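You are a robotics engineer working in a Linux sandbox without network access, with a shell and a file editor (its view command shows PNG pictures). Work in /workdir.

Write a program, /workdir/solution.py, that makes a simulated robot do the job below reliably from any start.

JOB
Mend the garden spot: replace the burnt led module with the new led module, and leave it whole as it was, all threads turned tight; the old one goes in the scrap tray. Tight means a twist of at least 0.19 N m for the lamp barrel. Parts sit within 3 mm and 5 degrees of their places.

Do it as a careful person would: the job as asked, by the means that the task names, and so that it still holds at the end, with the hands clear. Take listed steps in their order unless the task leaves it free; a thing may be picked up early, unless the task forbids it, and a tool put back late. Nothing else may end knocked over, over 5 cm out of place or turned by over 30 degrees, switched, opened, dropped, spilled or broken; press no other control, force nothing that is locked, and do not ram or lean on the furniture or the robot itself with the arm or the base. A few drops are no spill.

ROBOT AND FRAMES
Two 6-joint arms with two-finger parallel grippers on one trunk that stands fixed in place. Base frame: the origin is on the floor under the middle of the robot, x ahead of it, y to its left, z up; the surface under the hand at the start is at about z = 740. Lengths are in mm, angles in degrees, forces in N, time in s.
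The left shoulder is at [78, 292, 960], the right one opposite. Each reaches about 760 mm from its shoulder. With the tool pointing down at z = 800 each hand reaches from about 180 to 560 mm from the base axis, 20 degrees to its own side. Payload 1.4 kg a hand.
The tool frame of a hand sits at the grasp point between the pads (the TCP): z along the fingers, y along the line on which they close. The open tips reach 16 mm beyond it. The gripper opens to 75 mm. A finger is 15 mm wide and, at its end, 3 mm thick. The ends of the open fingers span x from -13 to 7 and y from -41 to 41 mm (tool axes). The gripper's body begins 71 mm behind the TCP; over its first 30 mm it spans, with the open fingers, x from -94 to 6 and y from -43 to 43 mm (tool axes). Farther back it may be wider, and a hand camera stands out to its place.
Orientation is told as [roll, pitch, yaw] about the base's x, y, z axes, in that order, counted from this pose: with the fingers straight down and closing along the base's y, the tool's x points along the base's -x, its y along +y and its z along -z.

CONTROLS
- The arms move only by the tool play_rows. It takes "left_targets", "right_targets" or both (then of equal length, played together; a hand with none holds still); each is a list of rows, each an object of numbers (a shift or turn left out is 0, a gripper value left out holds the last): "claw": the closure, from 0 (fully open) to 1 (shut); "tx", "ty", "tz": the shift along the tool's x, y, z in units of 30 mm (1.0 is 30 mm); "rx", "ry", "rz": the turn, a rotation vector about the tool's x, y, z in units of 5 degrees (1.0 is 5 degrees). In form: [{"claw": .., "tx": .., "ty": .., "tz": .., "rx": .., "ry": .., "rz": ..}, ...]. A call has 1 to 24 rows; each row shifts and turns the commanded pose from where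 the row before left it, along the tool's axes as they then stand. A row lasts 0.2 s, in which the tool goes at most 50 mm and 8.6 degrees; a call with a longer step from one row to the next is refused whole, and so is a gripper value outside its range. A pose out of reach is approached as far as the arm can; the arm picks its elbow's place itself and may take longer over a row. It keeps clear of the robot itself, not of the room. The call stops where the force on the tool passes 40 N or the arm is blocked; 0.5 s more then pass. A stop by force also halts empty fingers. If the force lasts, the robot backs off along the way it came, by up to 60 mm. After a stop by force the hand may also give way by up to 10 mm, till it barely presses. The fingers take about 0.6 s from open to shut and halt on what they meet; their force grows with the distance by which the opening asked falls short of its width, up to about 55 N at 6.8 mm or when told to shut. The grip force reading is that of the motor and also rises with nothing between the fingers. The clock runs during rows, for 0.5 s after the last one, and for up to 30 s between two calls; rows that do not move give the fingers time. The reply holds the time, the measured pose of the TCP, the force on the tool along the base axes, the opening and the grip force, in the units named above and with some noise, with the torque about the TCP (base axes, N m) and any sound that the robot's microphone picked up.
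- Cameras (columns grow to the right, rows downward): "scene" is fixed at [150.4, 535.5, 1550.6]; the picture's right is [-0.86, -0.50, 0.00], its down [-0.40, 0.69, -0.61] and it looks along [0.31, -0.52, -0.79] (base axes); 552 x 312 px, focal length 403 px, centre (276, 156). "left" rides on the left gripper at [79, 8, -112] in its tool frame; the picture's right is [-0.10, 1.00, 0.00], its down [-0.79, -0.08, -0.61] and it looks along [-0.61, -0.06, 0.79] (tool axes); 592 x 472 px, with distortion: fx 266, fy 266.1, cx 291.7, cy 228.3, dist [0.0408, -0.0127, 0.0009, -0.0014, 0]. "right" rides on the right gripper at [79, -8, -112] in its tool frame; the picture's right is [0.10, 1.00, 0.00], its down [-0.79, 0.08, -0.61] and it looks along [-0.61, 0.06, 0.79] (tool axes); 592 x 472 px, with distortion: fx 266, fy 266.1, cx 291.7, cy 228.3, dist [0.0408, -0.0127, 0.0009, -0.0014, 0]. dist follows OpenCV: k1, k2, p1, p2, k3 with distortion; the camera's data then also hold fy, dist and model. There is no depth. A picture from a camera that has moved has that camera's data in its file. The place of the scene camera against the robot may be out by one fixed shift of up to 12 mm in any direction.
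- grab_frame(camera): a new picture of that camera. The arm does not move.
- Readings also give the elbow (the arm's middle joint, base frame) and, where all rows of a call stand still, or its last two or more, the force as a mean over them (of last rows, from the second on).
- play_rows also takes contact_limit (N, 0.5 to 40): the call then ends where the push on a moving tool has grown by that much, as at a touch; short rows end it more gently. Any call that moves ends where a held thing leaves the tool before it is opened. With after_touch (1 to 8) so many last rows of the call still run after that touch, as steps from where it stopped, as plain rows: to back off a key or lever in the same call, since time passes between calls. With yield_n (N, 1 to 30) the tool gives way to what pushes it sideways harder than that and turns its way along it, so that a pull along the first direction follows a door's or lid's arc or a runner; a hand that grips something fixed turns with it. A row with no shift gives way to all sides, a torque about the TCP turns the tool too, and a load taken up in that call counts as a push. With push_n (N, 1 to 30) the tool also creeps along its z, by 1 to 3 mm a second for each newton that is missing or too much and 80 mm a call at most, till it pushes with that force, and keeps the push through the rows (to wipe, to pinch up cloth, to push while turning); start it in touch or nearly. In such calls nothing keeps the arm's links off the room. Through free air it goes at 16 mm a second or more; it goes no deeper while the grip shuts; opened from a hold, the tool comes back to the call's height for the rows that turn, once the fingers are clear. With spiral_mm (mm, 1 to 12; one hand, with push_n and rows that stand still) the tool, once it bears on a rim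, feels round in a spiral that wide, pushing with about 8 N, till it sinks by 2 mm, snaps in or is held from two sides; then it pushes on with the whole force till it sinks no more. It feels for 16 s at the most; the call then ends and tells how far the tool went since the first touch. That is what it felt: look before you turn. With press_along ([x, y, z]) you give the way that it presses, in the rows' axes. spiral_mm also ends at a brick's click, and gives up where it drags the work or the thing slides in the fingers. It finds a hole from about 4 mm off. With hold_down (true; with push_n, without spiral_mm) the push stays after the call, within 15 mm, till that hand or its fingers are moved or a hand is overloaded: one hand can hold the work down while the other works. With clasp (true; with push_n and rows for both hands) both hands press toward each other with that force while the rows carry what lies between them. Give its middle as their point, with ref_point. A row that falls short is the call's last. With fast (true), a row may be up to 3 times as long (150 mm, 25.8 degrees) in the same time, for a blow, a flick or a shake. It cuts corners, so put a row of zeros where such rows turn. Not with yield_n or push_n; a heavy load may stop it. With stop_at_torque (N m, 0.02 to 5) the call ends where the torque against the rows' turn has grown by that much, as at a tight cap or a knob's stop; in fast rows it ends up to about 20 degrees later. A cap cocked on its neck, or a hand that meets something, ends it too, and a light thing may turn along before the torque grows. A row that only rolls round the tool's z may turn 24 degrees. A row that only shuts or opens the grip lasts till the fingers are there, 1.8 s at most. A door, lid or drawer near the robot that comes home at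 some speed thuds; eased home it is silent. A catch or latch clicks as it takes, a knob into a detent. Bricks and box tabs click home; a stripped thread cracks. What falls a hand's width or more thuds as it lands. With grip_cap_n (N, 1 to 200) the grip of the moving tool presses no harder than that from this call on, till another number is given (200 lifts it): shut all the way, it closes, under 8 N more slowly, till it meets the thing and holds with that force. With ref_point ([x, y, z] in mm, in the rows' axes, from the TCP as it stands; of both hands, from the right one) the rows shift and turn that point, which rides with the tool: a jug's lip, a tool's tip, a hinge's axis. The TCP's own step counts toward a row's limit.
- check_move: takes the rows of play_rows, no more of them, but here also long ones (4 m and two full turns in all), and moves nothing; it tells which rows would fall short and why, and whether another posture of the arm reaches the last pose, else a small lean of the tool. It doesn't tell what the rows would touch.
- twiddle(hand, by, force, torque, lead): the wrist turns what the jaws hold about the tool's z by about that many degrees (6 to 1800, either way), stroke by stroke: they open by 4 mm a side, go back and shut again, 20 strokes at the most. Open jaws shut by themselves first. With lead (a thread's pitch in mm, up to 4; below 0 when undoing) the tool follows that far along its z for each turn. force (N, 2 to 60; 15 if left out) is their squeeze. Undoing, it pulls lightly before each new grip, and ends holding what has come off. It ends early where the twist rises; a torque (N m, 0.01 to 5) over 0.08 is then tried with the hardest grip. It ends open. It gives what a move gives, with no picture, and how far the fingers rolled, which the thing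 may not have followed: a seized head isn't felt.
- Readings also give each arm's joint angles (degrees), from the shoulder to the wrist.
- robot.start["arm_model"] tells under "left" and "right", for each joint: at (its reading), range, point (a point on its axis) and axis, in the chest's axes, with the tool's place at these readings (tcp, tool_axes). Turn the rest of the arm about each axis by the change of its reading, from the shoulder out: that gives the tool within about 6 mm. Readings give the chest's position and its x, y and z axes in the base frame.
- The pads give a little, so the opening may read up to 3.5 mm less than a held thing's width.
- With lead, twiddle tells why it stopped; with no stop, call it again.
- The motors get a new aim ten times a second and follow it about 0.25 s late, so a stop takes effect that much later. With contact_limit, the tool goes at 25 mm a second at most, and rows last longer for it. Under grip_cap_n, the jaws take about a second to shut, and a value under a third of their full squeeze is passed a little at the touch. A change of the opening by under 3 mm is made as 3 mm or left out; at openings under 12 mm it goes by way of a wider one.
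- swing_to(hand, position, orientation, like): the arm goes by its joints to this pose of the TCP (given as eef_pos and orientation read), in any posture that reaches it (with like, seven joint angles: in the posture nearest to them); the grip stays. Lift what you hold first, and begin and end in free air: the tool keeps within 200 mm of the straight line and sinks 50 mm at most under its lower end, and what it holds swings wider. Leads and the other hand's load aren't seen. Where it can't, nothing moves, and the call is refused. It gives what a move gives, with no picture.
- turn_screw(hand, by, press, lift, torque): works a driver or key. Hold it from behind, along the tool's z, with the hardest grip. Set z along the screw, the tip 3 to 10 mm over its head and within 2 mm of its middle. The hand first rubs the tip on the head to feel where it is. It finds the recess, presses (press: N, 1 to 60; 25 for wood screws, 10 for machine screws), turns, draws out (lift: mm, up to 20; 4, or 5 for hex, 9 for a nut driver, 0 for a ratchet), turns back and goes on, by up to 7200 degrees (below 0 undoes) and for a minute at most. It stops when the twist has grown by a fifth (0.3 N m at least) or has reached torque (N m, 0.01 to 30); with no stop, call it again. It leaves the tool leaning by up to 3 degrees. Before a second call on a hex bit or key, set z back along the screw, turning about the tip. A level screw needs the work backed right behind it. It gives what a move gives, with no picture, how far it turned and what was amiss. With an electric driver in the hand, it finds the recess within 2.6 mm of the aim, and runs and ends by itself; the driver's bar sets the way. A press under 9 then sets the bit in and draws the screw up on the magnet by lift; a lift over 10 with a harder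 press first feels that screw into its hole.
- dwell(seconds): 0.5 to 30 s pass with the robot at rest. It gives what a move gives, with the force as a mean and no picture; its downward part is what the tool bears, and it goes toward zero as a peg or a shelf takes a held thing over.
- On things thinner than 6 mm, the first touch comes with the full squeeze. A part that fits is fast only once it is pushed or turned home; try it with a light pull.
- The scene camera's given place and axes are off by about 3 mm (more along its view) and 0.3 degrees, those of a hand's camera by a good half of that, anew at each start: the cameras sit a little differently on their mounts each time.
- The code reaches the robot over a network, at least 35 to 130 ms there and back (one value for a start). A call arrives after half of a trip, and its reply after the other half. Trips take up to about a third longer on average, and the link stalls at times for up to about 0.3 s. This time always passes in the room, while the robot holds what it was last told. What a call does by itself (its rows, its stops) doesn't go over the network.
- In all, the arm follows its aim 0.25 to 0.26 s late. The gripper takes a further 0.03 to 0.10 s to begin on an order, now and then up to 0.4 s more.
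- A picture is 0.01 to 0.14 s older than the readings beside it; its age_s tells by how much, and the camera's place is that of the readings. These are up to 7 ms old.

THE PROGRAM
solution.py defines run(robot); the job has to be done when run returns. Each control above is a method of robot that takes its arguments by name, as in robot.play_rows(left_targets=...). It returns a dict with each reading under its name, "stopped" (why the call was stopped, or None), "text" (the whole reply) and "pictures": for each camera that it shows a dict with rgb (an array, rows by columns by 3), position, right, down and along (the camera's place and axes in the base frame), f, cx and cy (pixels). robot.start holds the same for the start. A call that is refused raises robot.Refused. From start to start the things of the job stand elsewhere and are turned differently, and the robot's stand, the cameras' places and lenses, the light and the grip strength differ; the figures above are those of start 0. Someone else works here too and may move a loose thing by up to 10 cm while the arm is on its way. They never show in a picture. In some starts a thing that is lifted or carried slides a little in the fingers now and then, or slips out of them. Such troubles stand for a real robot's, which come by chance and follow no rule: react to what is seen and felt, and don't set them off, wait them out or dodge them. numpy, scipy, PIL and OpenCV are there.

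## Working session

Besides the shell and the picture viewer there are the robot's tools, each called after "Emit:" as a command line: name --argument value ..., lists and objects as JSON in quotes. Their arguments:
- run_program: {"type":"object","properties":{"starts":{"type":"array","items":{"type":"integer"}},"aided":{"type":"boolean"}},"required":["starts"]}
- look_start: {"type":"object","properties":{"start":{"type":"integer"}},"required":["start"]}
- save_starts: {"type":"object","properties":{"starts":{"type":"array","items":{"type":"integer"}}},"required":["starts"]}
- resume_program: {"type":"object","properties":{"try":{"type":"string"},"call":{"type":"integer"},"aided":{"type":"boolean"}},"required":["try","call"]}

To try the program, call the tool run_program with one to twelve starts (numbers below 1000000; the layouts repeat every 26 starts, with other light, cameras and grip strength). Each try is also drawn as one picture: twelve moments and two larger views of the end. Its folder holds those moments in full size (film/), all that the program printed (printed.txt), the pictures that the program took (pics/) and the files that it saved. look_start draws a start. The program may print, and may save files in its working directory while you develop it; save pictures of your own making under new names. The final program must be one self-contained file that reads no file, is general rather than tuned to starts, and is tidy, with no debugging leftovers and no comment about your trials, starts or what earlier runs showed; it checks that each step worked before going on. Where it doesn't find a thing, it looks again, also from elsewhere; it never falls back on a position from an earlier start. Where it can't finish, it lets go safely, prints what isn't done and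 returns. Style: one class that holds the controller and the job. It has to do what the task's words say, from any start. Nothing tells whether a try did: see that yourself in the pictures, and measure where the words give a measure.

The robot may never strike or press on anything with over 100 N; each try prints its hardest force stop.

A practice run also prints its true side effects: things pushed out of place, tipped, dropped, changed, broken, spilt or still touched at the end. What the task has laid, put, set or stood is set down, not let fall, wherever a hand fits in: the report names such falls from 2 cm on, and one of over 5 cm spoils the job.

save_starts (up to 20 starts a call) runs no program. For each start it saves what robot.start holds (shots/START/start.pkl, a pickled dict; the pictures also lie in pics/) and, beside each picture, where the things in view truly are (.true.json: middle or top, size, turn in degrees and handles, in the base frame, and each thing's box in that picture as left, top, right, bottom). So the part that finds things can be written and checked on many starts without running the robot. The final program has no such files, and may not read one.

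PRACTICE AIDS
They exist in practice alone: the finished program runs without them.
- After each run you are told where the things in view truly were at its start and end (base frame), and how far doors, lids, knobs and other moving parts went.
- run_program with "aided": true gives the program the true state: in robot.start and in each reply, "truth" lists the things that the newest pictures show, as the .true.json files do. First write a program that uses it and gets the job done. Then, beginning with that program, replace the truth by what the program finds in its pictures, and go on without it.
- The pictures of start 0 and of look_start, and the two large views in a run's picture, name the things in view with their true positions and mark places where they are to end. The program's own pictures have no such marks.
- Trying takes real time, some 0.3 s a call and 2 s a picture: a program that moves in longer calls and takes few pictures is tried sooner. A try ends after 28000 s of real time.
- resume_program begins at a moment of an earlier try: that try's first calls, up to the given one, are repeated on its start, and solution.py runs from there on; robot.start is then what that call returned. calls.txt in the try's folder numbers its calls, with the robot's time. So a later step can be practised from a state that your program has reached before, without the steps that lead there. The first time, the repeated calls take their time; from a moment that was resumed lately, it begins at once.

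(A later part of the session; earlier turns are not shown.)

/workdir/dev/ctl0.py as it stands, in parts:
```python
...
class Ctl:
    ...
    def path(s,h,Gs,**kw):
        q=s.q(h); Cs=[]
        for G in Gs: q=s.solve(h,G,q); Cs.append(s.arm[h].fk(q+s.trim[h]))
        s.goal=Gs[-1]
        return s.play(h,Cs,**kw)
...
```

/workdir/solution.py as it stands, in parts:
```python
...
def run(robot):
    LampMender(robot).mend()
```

View /workdir/pics/z.png

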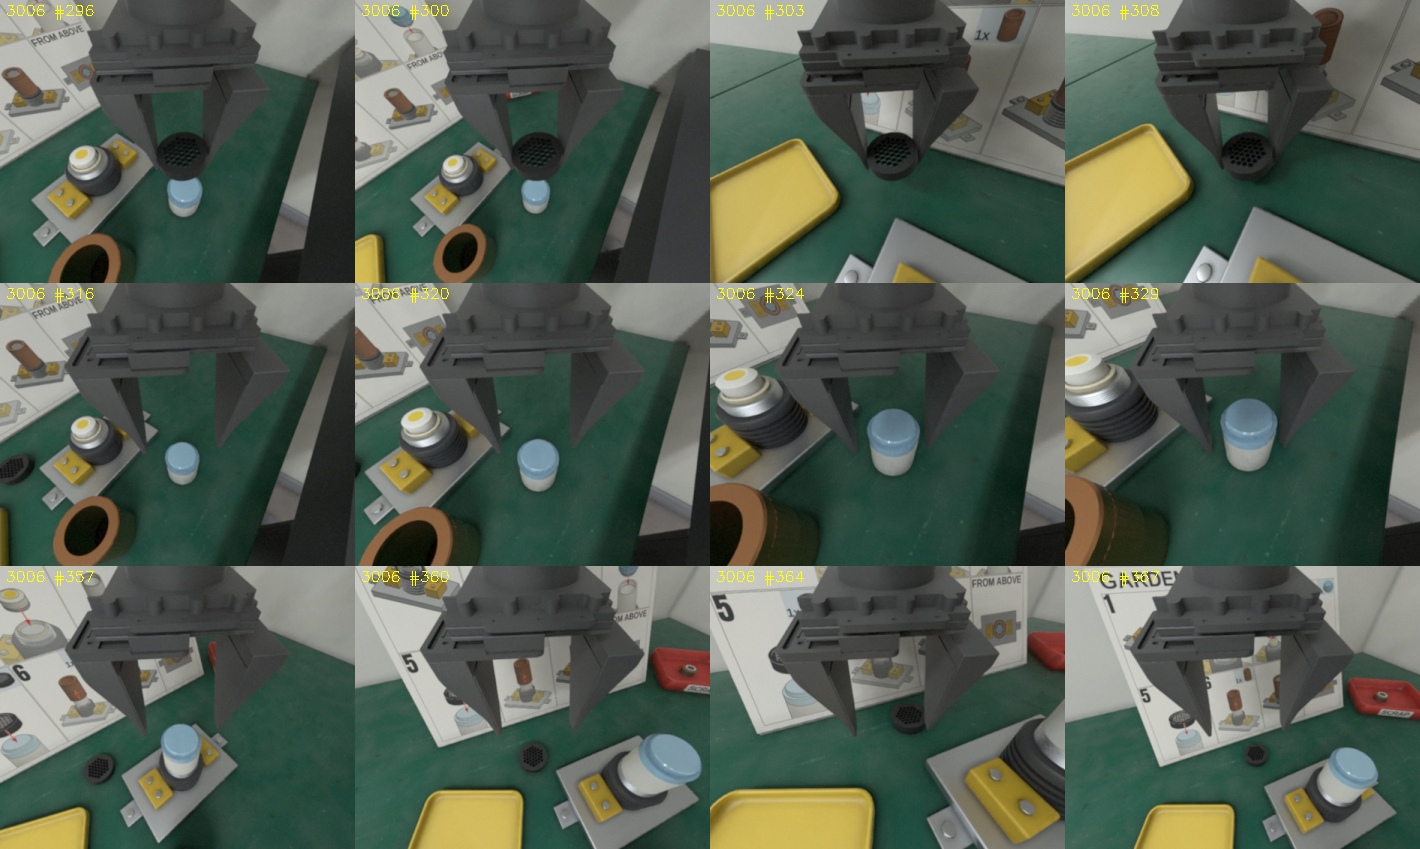

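Emit:
run_program --starts '[3012,3013,3014,3015,3016,3017,3018,3019,3020,3021,3022,3023]'

```text
start 3012: the program ran to its end; ended at 679 s after 433 calls; force stops 0; side effects: none; picture: runs/045_start3012/film.png
truly, at the start (base frame, mm): led module middle [317.0, 331.0, 751.0], turned -108.0 degrees; daylight lens middle [360.0, 43.0, 842.0], turned -90.0 degrees; honeycomb louvre middle [360.0, 43.0, 852.0], turned -90.0 degrees; lamp barrel middle [360.0, 43.0, 827.0], turned -90.0 degrees; scrap tray top [327.0, -254.0, 744.0], turned -112.0 degrees; spares tray middle [317.0, 331.0, 747.0], turned -108.0 degrees; scrap tray middle [327.0, -254.0, 754.0], turned -112.0 degrees; leaflet middle [607.0, 132.0, 873.0], turned -92.0 degrees
truly, at the end (base frame, mm): daylight lens middle [361.0, 43.0, 842.0], turned -92.0 degrees; honeycomb louvre middle [361.0, 42.0, 852.0], turned -92.0 degrees; lamp barrel middle [360.0, 43.0, 827.0], turned -60.0 degrees; burnt led module middle [332.0, -254.0, 751.0], turned -157.0 degrees; scrap tray top [327.0, -254.0, 744.0], turned -112.0 degrees; scrap tray middle [327.0, -254.0, 754.0], turned -112.0 degrees; spares tray middle [317.0, 331.0, 747.0], turned -108.0 degrees; leaflet middle [607.0, 132.0, 873.0], turned -92.0 degrees
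The lamp is mended.

start 3013: the program ran to its end; ended at 664 s after 409 calls; force stops 0; side effects: none; picture: runs/045_start3013/film.png
truly, at the start (base frame, mm): led module middle [421.0, 216.0, 751.0], turned -77.0 degrees; honeycomb louvre middle [460.0, -7.0, 852.0], turned -90.0 degrees; lamp barrel middle [460.0, -7.0, 827.0], turned -90.0 degrees; scrap tray top [520.0, -318.0, 744.0], turned -121.0 degrees; spares tray middle [421.0, 216.0, 747.0], turned -77.0 degrees; scrap tray middle [520.0, -318.0, 754.0], turned -121.0 degrees
truly, at the end (base frame, mm): daylight lens middle [460.0, -7.0, 842.0], turned -88.0 degrees; honeycomb louvre middle [461.0, -6.0, 852.0], turned -88.0 degrees; lamp barrel middle [460.0, -7.0, 827.0], turned -64.0 degrees; burnt led module middle [525.0, -320.0, 751.0], turned -129.0 degrees; scrap tray top [520.0, -318.0, 744.0], turned -121.0 degrees; spares tray middle [421.0, 216.0, 747.0], turned -77.0 degrees; scrap tray middle [520.0, -318.0, 754.0], turned -121.0 degrees
The lamp is mended.

start 3014: the program ran to its end; ended at 652 s after 412 calls; force stops 0; side effects: none; picture: runs/045_start3014/film.png
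truly, at the start (base frame, mm): led module middle [387.0, 317.0, 751.0], turned -112.0 degrees; honeycomb louvre middle [410.0, 43.0, 852.0], turned -90.0 degrees; lamp barrel middle [410.0, 43.0, 827.0], turned -90.0 degrees; scrap tray top [404.0, -143.0, 744.0], turned -83.0 degrees; scrap tray middle [404.0, -143.0, 754.0], turned -83.0 degrees; spares tray middle [387.0, 317.0, 747.0], turned -112.0 degrees; leaflet middle [665.0, 10.0, 873.0], turned -90.0 degrees
truly, at the end (base frame, mm): daylight lens middle [410.0, 44.0, 842.0], turned -89.0 degrees; honeycomb louvre middle [410.0, 44.0, 852.0], turned -89.0 degrees; lamp barrel middle [410.0, 43.0, 827.0], turned -58.0 degrees; burnt led module middle [409.0, -144.0, 751.0], turned -110.0 degrees; scrap tray top [404.0, -143.0, 744.0], turned -83.0 degrees; spares tray middle [387.0, 317.0, 747.0], turned -112.0 degrees; scrap tray middle [404.0, -143.0, 754.0], turned -83.0 degrees
The lamp is mended.

start 3015: the program ran to its end; ended at 672 s after 419 calls; force stops 0; side effects: none; picture: runs/045_start3015/film.png
truly, at the start (base frame, mm): led module middle [499.0, 301.0, 751.0], turned -101.0 degrees; honeycomb louvre middle [410.0, -7.0, 852.0], turned -90.0 degrees; lamp barrel middle [410.0, -7.0, 827.0], turned -90.0 degrees; scrap tray top [438.0, -341.0, 744.0], turned -66.0 degrees; scrap tray middle [438.0, -341.0, 754.0], turned -66.0 degrees; spares tray middle [499.0, 301.0, 747.0], turned -101.0 degrees; leaflet middle [652.0, -6.0, 873.0], turned -88.0 degrees
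truly, at the end (base frame, mm): daylight lens middle [411.0, -7.0, 842.0], turned -90.0 degrees; honeycomb louvre middle [411.0, -8.0, 852.0], turned -90.0 degrees; lamp barrel middle [410.0, -7.0, 827.0], turned -119.0 degrees; burnt led module middle [442.0, -344.0, 751.0], turned -137.0 degrees; scrap tray top [438.0, -341.0, 744.0], turned -66.0 degrees; scrap tray middle [438.0, -341.0, 754.0], turned -66.0 degrees; spares tray middle [499.0, 301.0, 747.0], turned -101.0 degrees
The lamp is mended.

start 3016: the program ran to its end; ended at 668 s after 413 calls; force stops 0; side effects: none; picture: runs/045_start3016/film.png
truly, at the start (base frame, mm): led module middle [516.0, 367.0, 751.0], turned -92.0 degrees; honeycomb louvre middle [510.0, 93.0, 852.0], turned -90.0 degrees; lamp barrel middle [510.0, 93.0, 827.0], turned -90.0 degrees; scrap tray top [457.0, -204.0, 744.0], turned -96.0 degrees; scrap tray middle [457.0, -204.0, 754.0], turned -96.0 degrees; spares tray middle [516.0, 367.0, 747.0], turned -92.0 degrees
truly, at the end (base frame, mm): daylight lens middle [510.0, 93.0, 842.0], turned -90.0 degrees; honeycomb louvre middle [510.0, 93.0, 852.0], turned -90.0 degrees; lamp barrel middle [510.0, 93.0, 827.0], turned -44.0 degrees; burnt led module middle [460.0, -208.0, 751.0], turned -119.0 degrees; scrap tray top [457.0, -204.0, 744.0], turned -96.0 degrees; scrap tray middle [457.0, -204.0, 754.0], turned -96.0 degrees; spares tray middle [516.0, 367.0, 747.0], turned -92.0 degrees
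The lamp is mended.

start 3017: the program ran to its end; ended at 643 s after 414 calls; force stops 0; side effects: none; picture: runs/045_start3017/film.png
truly, at the start (base frame, mm): led module middle [379.0, 380.0, 751.0], turned -58.0 degrees; daylight lens middle [360.0, 93.0, 842.0], turned -90.0 degrees; honeycomb louvre middle [360.0, 93.0, 852.0], turned -90.0 degrees; lamp barrel middle [360.0, 93.0, 827.0], turned -90.0 degrees; scrap tray top [400.0, -119.0, 744.0], turned -89.0 degrees; scrap tray middle [400.0, -119.0, 754.0], turned -89.0 degrees; spares tray middle [379.0, 380.0, 747.0], turned -58.0 degrees; leaflet middle [593.0, 124.0, 873.0], turned -89.0 degrees
truly, at the end (base frame, mm): daylight lens middle [360.0, 93.0, 842.0], turned -89.0 degrees; honeycomb louvre middle [360.0, 93.0, 852.0], turned -90.0 degrees; lamp barrel middle [360.0, 93.0, 827.0], turned -106.0 degrees; burnt led module middle [403.0, -119.0, 751.0], turned -118.0 degrees; scrap tray top [400.0, -119.0, 744.0], turned -89.0 degrees; spares tray middle [379.0, 380.0, 747.0], turned -58.0 degrees; scrap tray middle [400.0, -119.0, 754.0], turned -89.0 degrees; leaflet middle [593.0, 124.0, 873.0], turned -89.0 degrees
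The lamp is mended.

start 3018: the program ran to its end; ended at 654 s after 418 calls; force stops 0; side effects: none; picture: runs/045_start3018/film.png
truly, at the start (base frame, mm): led module middle [497.0, 335.0, 751.0], turned -51.0 degrees; daylight lens middle [460.0, 43.0, 842.0], turned -90.0 degrees; honeycomb louvre middle [460.0, 43.0, 852.0], turned -90.0 degrees; lamp barrel middle [460.0, 43.0, 827.0], turned -90.0 degrees; scrap tray top [473.0, -274.0, 744.0], turned -116.0 degrees; scrap tray middle [473.0, -274.0, 754.0], turned -116.0 degrees; spares tray middle [497.0, 335.0, 747.0], turned -51.0 degrees
truly, at the end (base frame, mm): daylight lens middle [461.0, 44.0, 842.0], turned -93.0 degrees; honeycomb louvre middle [461.0, 44.0, 852.0], turned -95.0 degrees; lamp barrel middle [460.0, 43.0, 827.0], turned 180.0 degrees; burnt led module middle [476.0, -278.0, 751.0], turned -128.0 degrees; scrap tray top [473.0, -274.0, 744.0], turned -116.0 degrees; scrap tray middle [473.0, -274.0, 754.0], turned -116.0 degrees; spares tray middle [497.0, 335.0, 747.0], turned -51.0 degrees
The lamp is mended.

start 3019: the program ran to its end; ended at 630 s after 398 calls; force stops 0; side effects: none; picture: runs/045_start3019/film.png
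truly, at the start (base frame, mm): led module middle [443.0, 356.0, 751.0], turned -121.0 degrees; honeycomb louvre middle [410.0, 93.0, 852.0], turned -90.0 degrees; lamp barrel middle [410.0, 93.0, 827.0], turned -90.0 degrees; scrap tray top [380.0, -137.0, 744.0], turned -79.0 degrees; scrap tray middle [380.0, -137.0, 754.0], turned -79.0 degrees; spares tray middle [443.0, 356.0, 747.0], turned -121.0 degrees; leaflet middle [655.0, 68.0, 873.0], turned -93.0 degrees
truly, at the end (base frame, mm): daylight lens middle [410.0, 94.0, 842.0], turned -91.0 degrees; honeycomb louvre middle [410.0, 94.0, 852.0], turned -91.0 degrees; lamp barrel middle [410.0, 93.0, 827.0], turned -50.0 degrees; burnt led module middle [386.0, -138.0, 751.0], turned -108.0 degrees; scrap tray top [380.0, -136.0, 744.0], turned -79.0 degrees; scrap tray middle [380.0, -136.0, 754.0], turned -79.0 degrees; spares tray middle [443.0, 356.0, 747.0], turned -121.0 degrees
The lamp is mended.

start 3020: the program ran to its end; ended at 630 s after 398 calls; force stops 0; side effects: none; picture: runs/045_start3020/film.png
truly, at the start (base frame, mm): led module middle [341.0, 381.0, 751.0], turned -104.0 degrees; honeycomb louvre middle [410.0, 93.0, 852.0], turned -90.0 degrees; lamp barrel middle [410.0, 93.0, 827.0], turned -90.0 degrees; scrap tray top [525.0, -193.0, 744.0], turned -104.0 degrees; spares tray middle [341.0, 381.0, 747.0], turned -104.0 degrees; scrap tray middle [525.0, -193.0, 754.0], turned -104.0 degrees; leaflet middle [656.0, 177.0, 873.0], turned -92.0 degrees
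truly, at the end (base frame, mm): daylight lens middle [411.0, 93.0, 842.0], turned -96.0 degrees; honeycomb louvre middle [411.0, 92.0, 852.0], turned -96.0 degrees; lamp barrel middle [410.0, 93.0, 827.0], turned -143.0 degrees; burnt led module middle [528.0, -193.0, 751.0], turned -126.0 degrees; scrap tray top [525.0, -193.0, 744.0], turned -104.0 degrees; spares tray middle [341.0, 381.0, 747.0], turned -104.0 degrees; scrap tray middle [525.0, -193.0, 754.0], turned -104.0 degrees
The lamp is mended.

start 3021: the program ran to its end; ended at 649 s after 414 calls; force stops 0; side effects: none; picture: runs/045_start3021/film.png
truly, at the start (base frame, mm): led module middle [386.0, 300.0, 751.0], turned -59.0 degrees; daylight lens middle [360.0, 93.0, 842.0], turned -90.0 degrees; honeycomb louvre middle [360.0, 93.0, 852.0], turned -90.0 degrees; lamp barrel middle [360.0, 93.0, 827.0], turned -90.0 degrees; scrap tray top [297.0, -177.0, 744.0], turned -56.0 degrees; scrap tray middle [297.0, -177.0, 754.0], turned -56.0 degrees; spares tray middle [386.0, 300.0, 747.0], turned -59.0 degrees; leaflet middle [608.0, 76.0, 873.0], turned -88.0 degrees
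truly, at the end (base frame, mm): daylight lens middle [360.0, 94.0, 842.0], turned -89.0 degrees; honeycomb louvre middle [360.0, 94.0, 852.0], turned -89.0 degrees; lamp barrel middle [360.0, 93.0, 827.0], turned -53.0 degrees; burnt led module middle [300.0, -178.0, 751.0], turned -117.0 degrees; scrap tray top [298.0, -177.0, 744.0], turned -56.0 degrees; spares tray middle [386.0, 300.0, 747.0], turned -59.0 degrees; scrap tray middle [298.0, -177.0, 754.0], turned -56.0 degrees
The lamp is mended.

start 3022: the program ran to its end; ended at 794 s after 500 calls; force stops 0; side effects: none; picture: runs/045_start3022/film.png
truly, at the start (base frame, mm): led module middle [340.0, 171.0, 751.0], turned -54.0 degrees; daylight lens middle [360.0, -7.0, 842.0], turned -90.0 degrees; honeycomb louvre middle [360.0, -7.0, 852.0], turned -90.0 degrees; lamp barrel middle [360.0, -7.0, 827.0], turned -90.0 degrees; scrap tray top [331.0, -324.0, 744.0], turned -122.0 degrees; spares tray middle [340.0, 171.0, 747.0], turned -54.0 degrees; scrap tray middle [331.0, -324.0, 754.0], turned -122.0 degrees; leaflet middle [604.0, -27.0, 873.0], turned -93.0 degrees
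truly, at the end (base frame, mm): daylight lens middle [361.0, -7.0, 842.0], turned -95.0 degrees; honeycomb louvre middle [361.0, -7.0, 852.0], turned -93.0 degrees; lamp barrel middle [360.0, -7.0, 827.0], turned -127.0 degrees; burnt led module middle [334.0, -327.0, 751.0], turned -141.0 degrees; scrap tray top [330.0, -324.0, 744.0], turned -122.0 degrees; scrap tray middle [330.0, -324.0, 754.0], turned -122.0 degrees; spares tray middle [340.0, 171.0, 747.0], turned -54.0 degrees
Trouble: the reflector slipped out of the fingers.
The lamp is mended.

start 3023: the program ran to its end; ended at 680 s after 416 calls; force stops 0; side effects: none; picture: runs/045_start3023/film.png
truly, at the start (base frame, mm): led module middle [299.0, 307.0, 751.0], turned -122.0 degrees; daylight lens middle [360.0, -7.0, 842.0], turned -90.0 degrees; honeycomb louvre middle [360.0, -7.0, 852.0], turned -90.0 degrees; lamp barrel middle [360.0, -7.0, 827.0], turned -90.0 degrees; scrap tray top [309.0, -331.0, 744.0], turned -74.0 degrees; scrap tray middle [309.0, -331.0, 754.0], turned -74.0 degrees; spares tray middle [299.0, 307.0, 747.0], turned -122.0 degrees; leaflet middle [595.0, 24.0, 873.0], turned -88.0 degrees
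truly, at the end (base frame, mm): daylight lens middle [360.0, -6.0, 842.0], turned -89.0 degrees; honeycomb louvre middle [360.0, -6.0, 852.0], turned -89.0 degrees; lamp barrel middle [360.0, -7.0, 827.0], turned -19.0 degrees; burnt led module middle [312.0, -333.0, 751.0], turned -139.0 degrees; scrap tray top [309.0, -331.0, 744.0], turned -74.0 degrees; scrap tray middle [309.0, -331.0, 754.0], turned -74.0 degrees; spares tray middle [299.0, 307.0, 747.0], turned -122.0 degrees
The lamp is mended.
```

```bash
cd /workdir; cmp solution.py runs/045_start3023/solution.py && cmp solution.py runs/044_start3000/solution.py && echo "same file"; python - <<'E'
import cv2,numpy as np,glob,os
def sheet(run,ns):
    ims=[]
    for n in ns:
        f=glob.glob('runs/%s/pics/%03d_*.png'%(run,n))[0]; im=cv2.imread(f)[::-1,::-1]; im=(255*(im/255.)**.75).astype(np.uint8)
        im=np.ascontiguousarray(cv2.resize(im,None,fx=.45,fy=.45,interpolation=cv2.INTER_AREA)); cv2.putText(im,'%s #%d'%(run[9:],n),(5,15),0,.5,(0,255,255)); ims.append(im)
    return ims
ns=sorted(int(os.path.basename(f)[:3]) for f in glob.glob('runs/045_start3022/pics/*left.png')); print(ns)
sel=[n for n in ns if 150<n<200][:9]+[n for n in ns if 285<n<350][:9]
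a=sheet('044_start3002',[333,336,341,344,349,353])+sheet('045_start3022',sel)
while len(a)%6: a.append(0*a[0])
cv2.imwrite('pics/z.png',np.vstack([np.hstack(a[i:i+6]) for i in range(0,len(a),6)]))
E
grep -h -B1 "twist_home True" runs/042*/trace.txt | grep -o -E "(swung -?[0-9]+|twist_home True [0-9]+)|T \[[^]]*\]" | paste - - - - | head -12; grep -h "swung -" runs/042*/trace.txt | grep -o -E "T \[[^]]*\]" | awk -F'[][, ]+' '{print $4}' | sort -n | awk '{a[NR]=$1} END{print "running torque z: median",a[int(NR/2)],"p10",a[int(NR*.1)],"p75",a[int(NR*.75)]}'
```

```text
same file
[0, 41, 45, 48, 52, 55, 60, 65, 70, 128, 133, 138, 147, 150, 156, 161, 166, 170, 176, 181, 185, 190, 196, 245, 249, 254, 259, 268, 271, 276, 284, 291, 294, 298, 301, 305, 310, 315, 323, 327, 330, 335, 343, 347, 351, 356, 365, 368, 373, 379, 383, 387, 391, 395, 400, 410, 413, 418, 424, 427, 431, 435, 439, 443, 448, 459, 462, 467, 473, 477, 482, 487, 491, 495, 550]
twist_home True 17	T [0.03, -0.01, 0.65]	twist_home True 12	T [0.15, 0.04, 0.66]
twist_home True 14	T [0.0, 0.02, 0.62]	twist_home True 15	T [-0.04, -0.03, 0.64]
twist_home True 13	T [0.05, -0.06, 0.71]	twist_home True 15	T [-0.22, 0.0, 0.64]
twist_home True 15	T [0.08, 0.01, 0.61]	twist_home True 17	T [0.11, -0.02, 0.65]
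twist_home True 18	T [-0.01, 0.07, 0.57]	twist_home True 12	T [-0.06, 0.05, 0.66]
twist_home True 12	T [-0.13, -0.03, 0.54]		
running torque z: median 0.05 p10 -0.31 p75 0.07
```

View /workdir/pics/z.png

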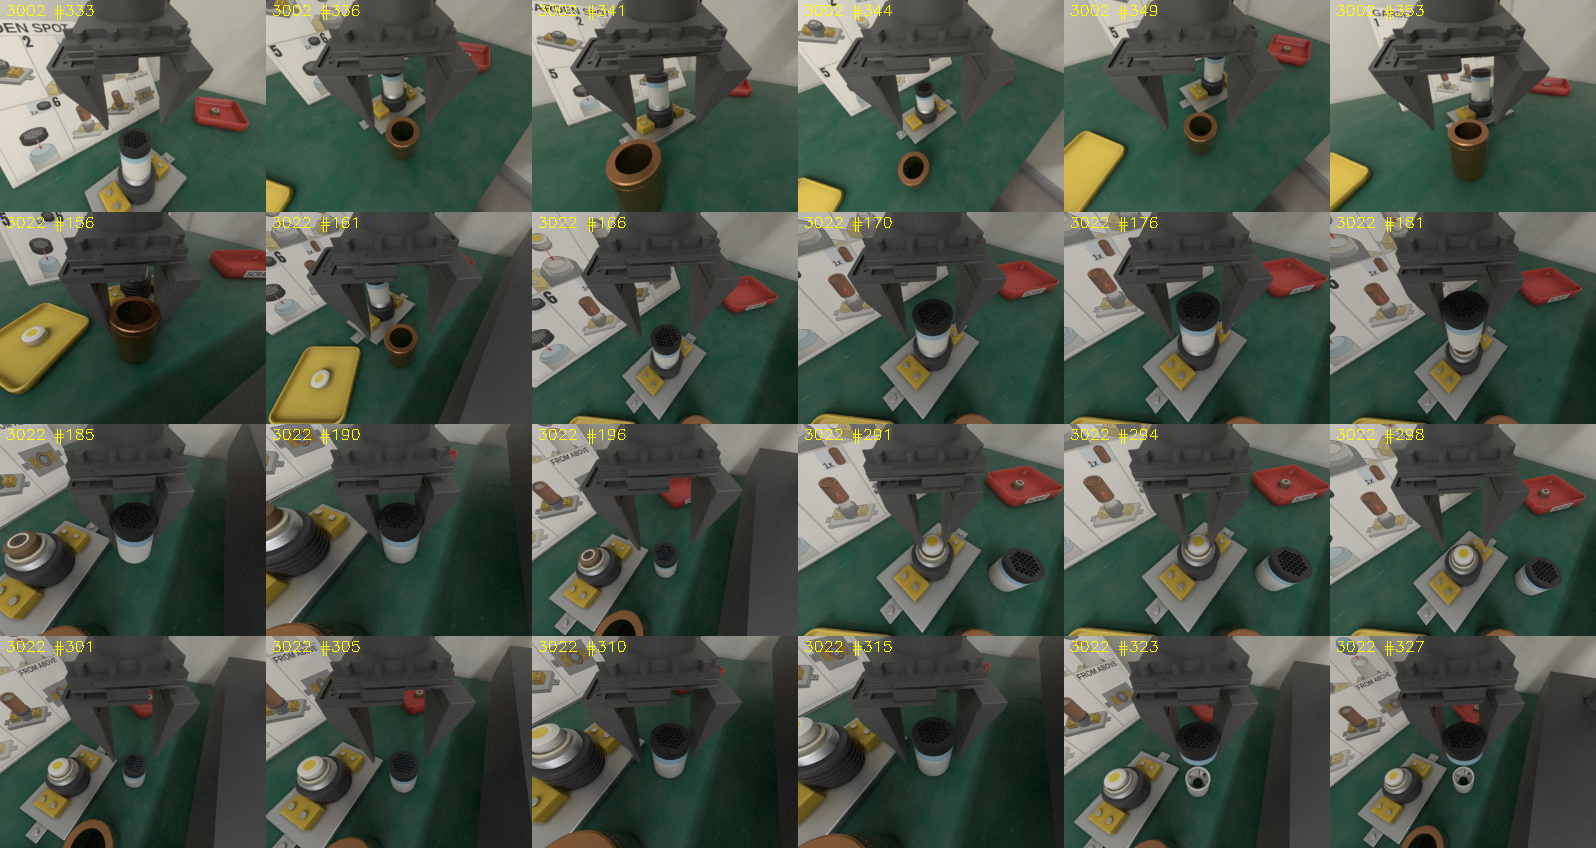

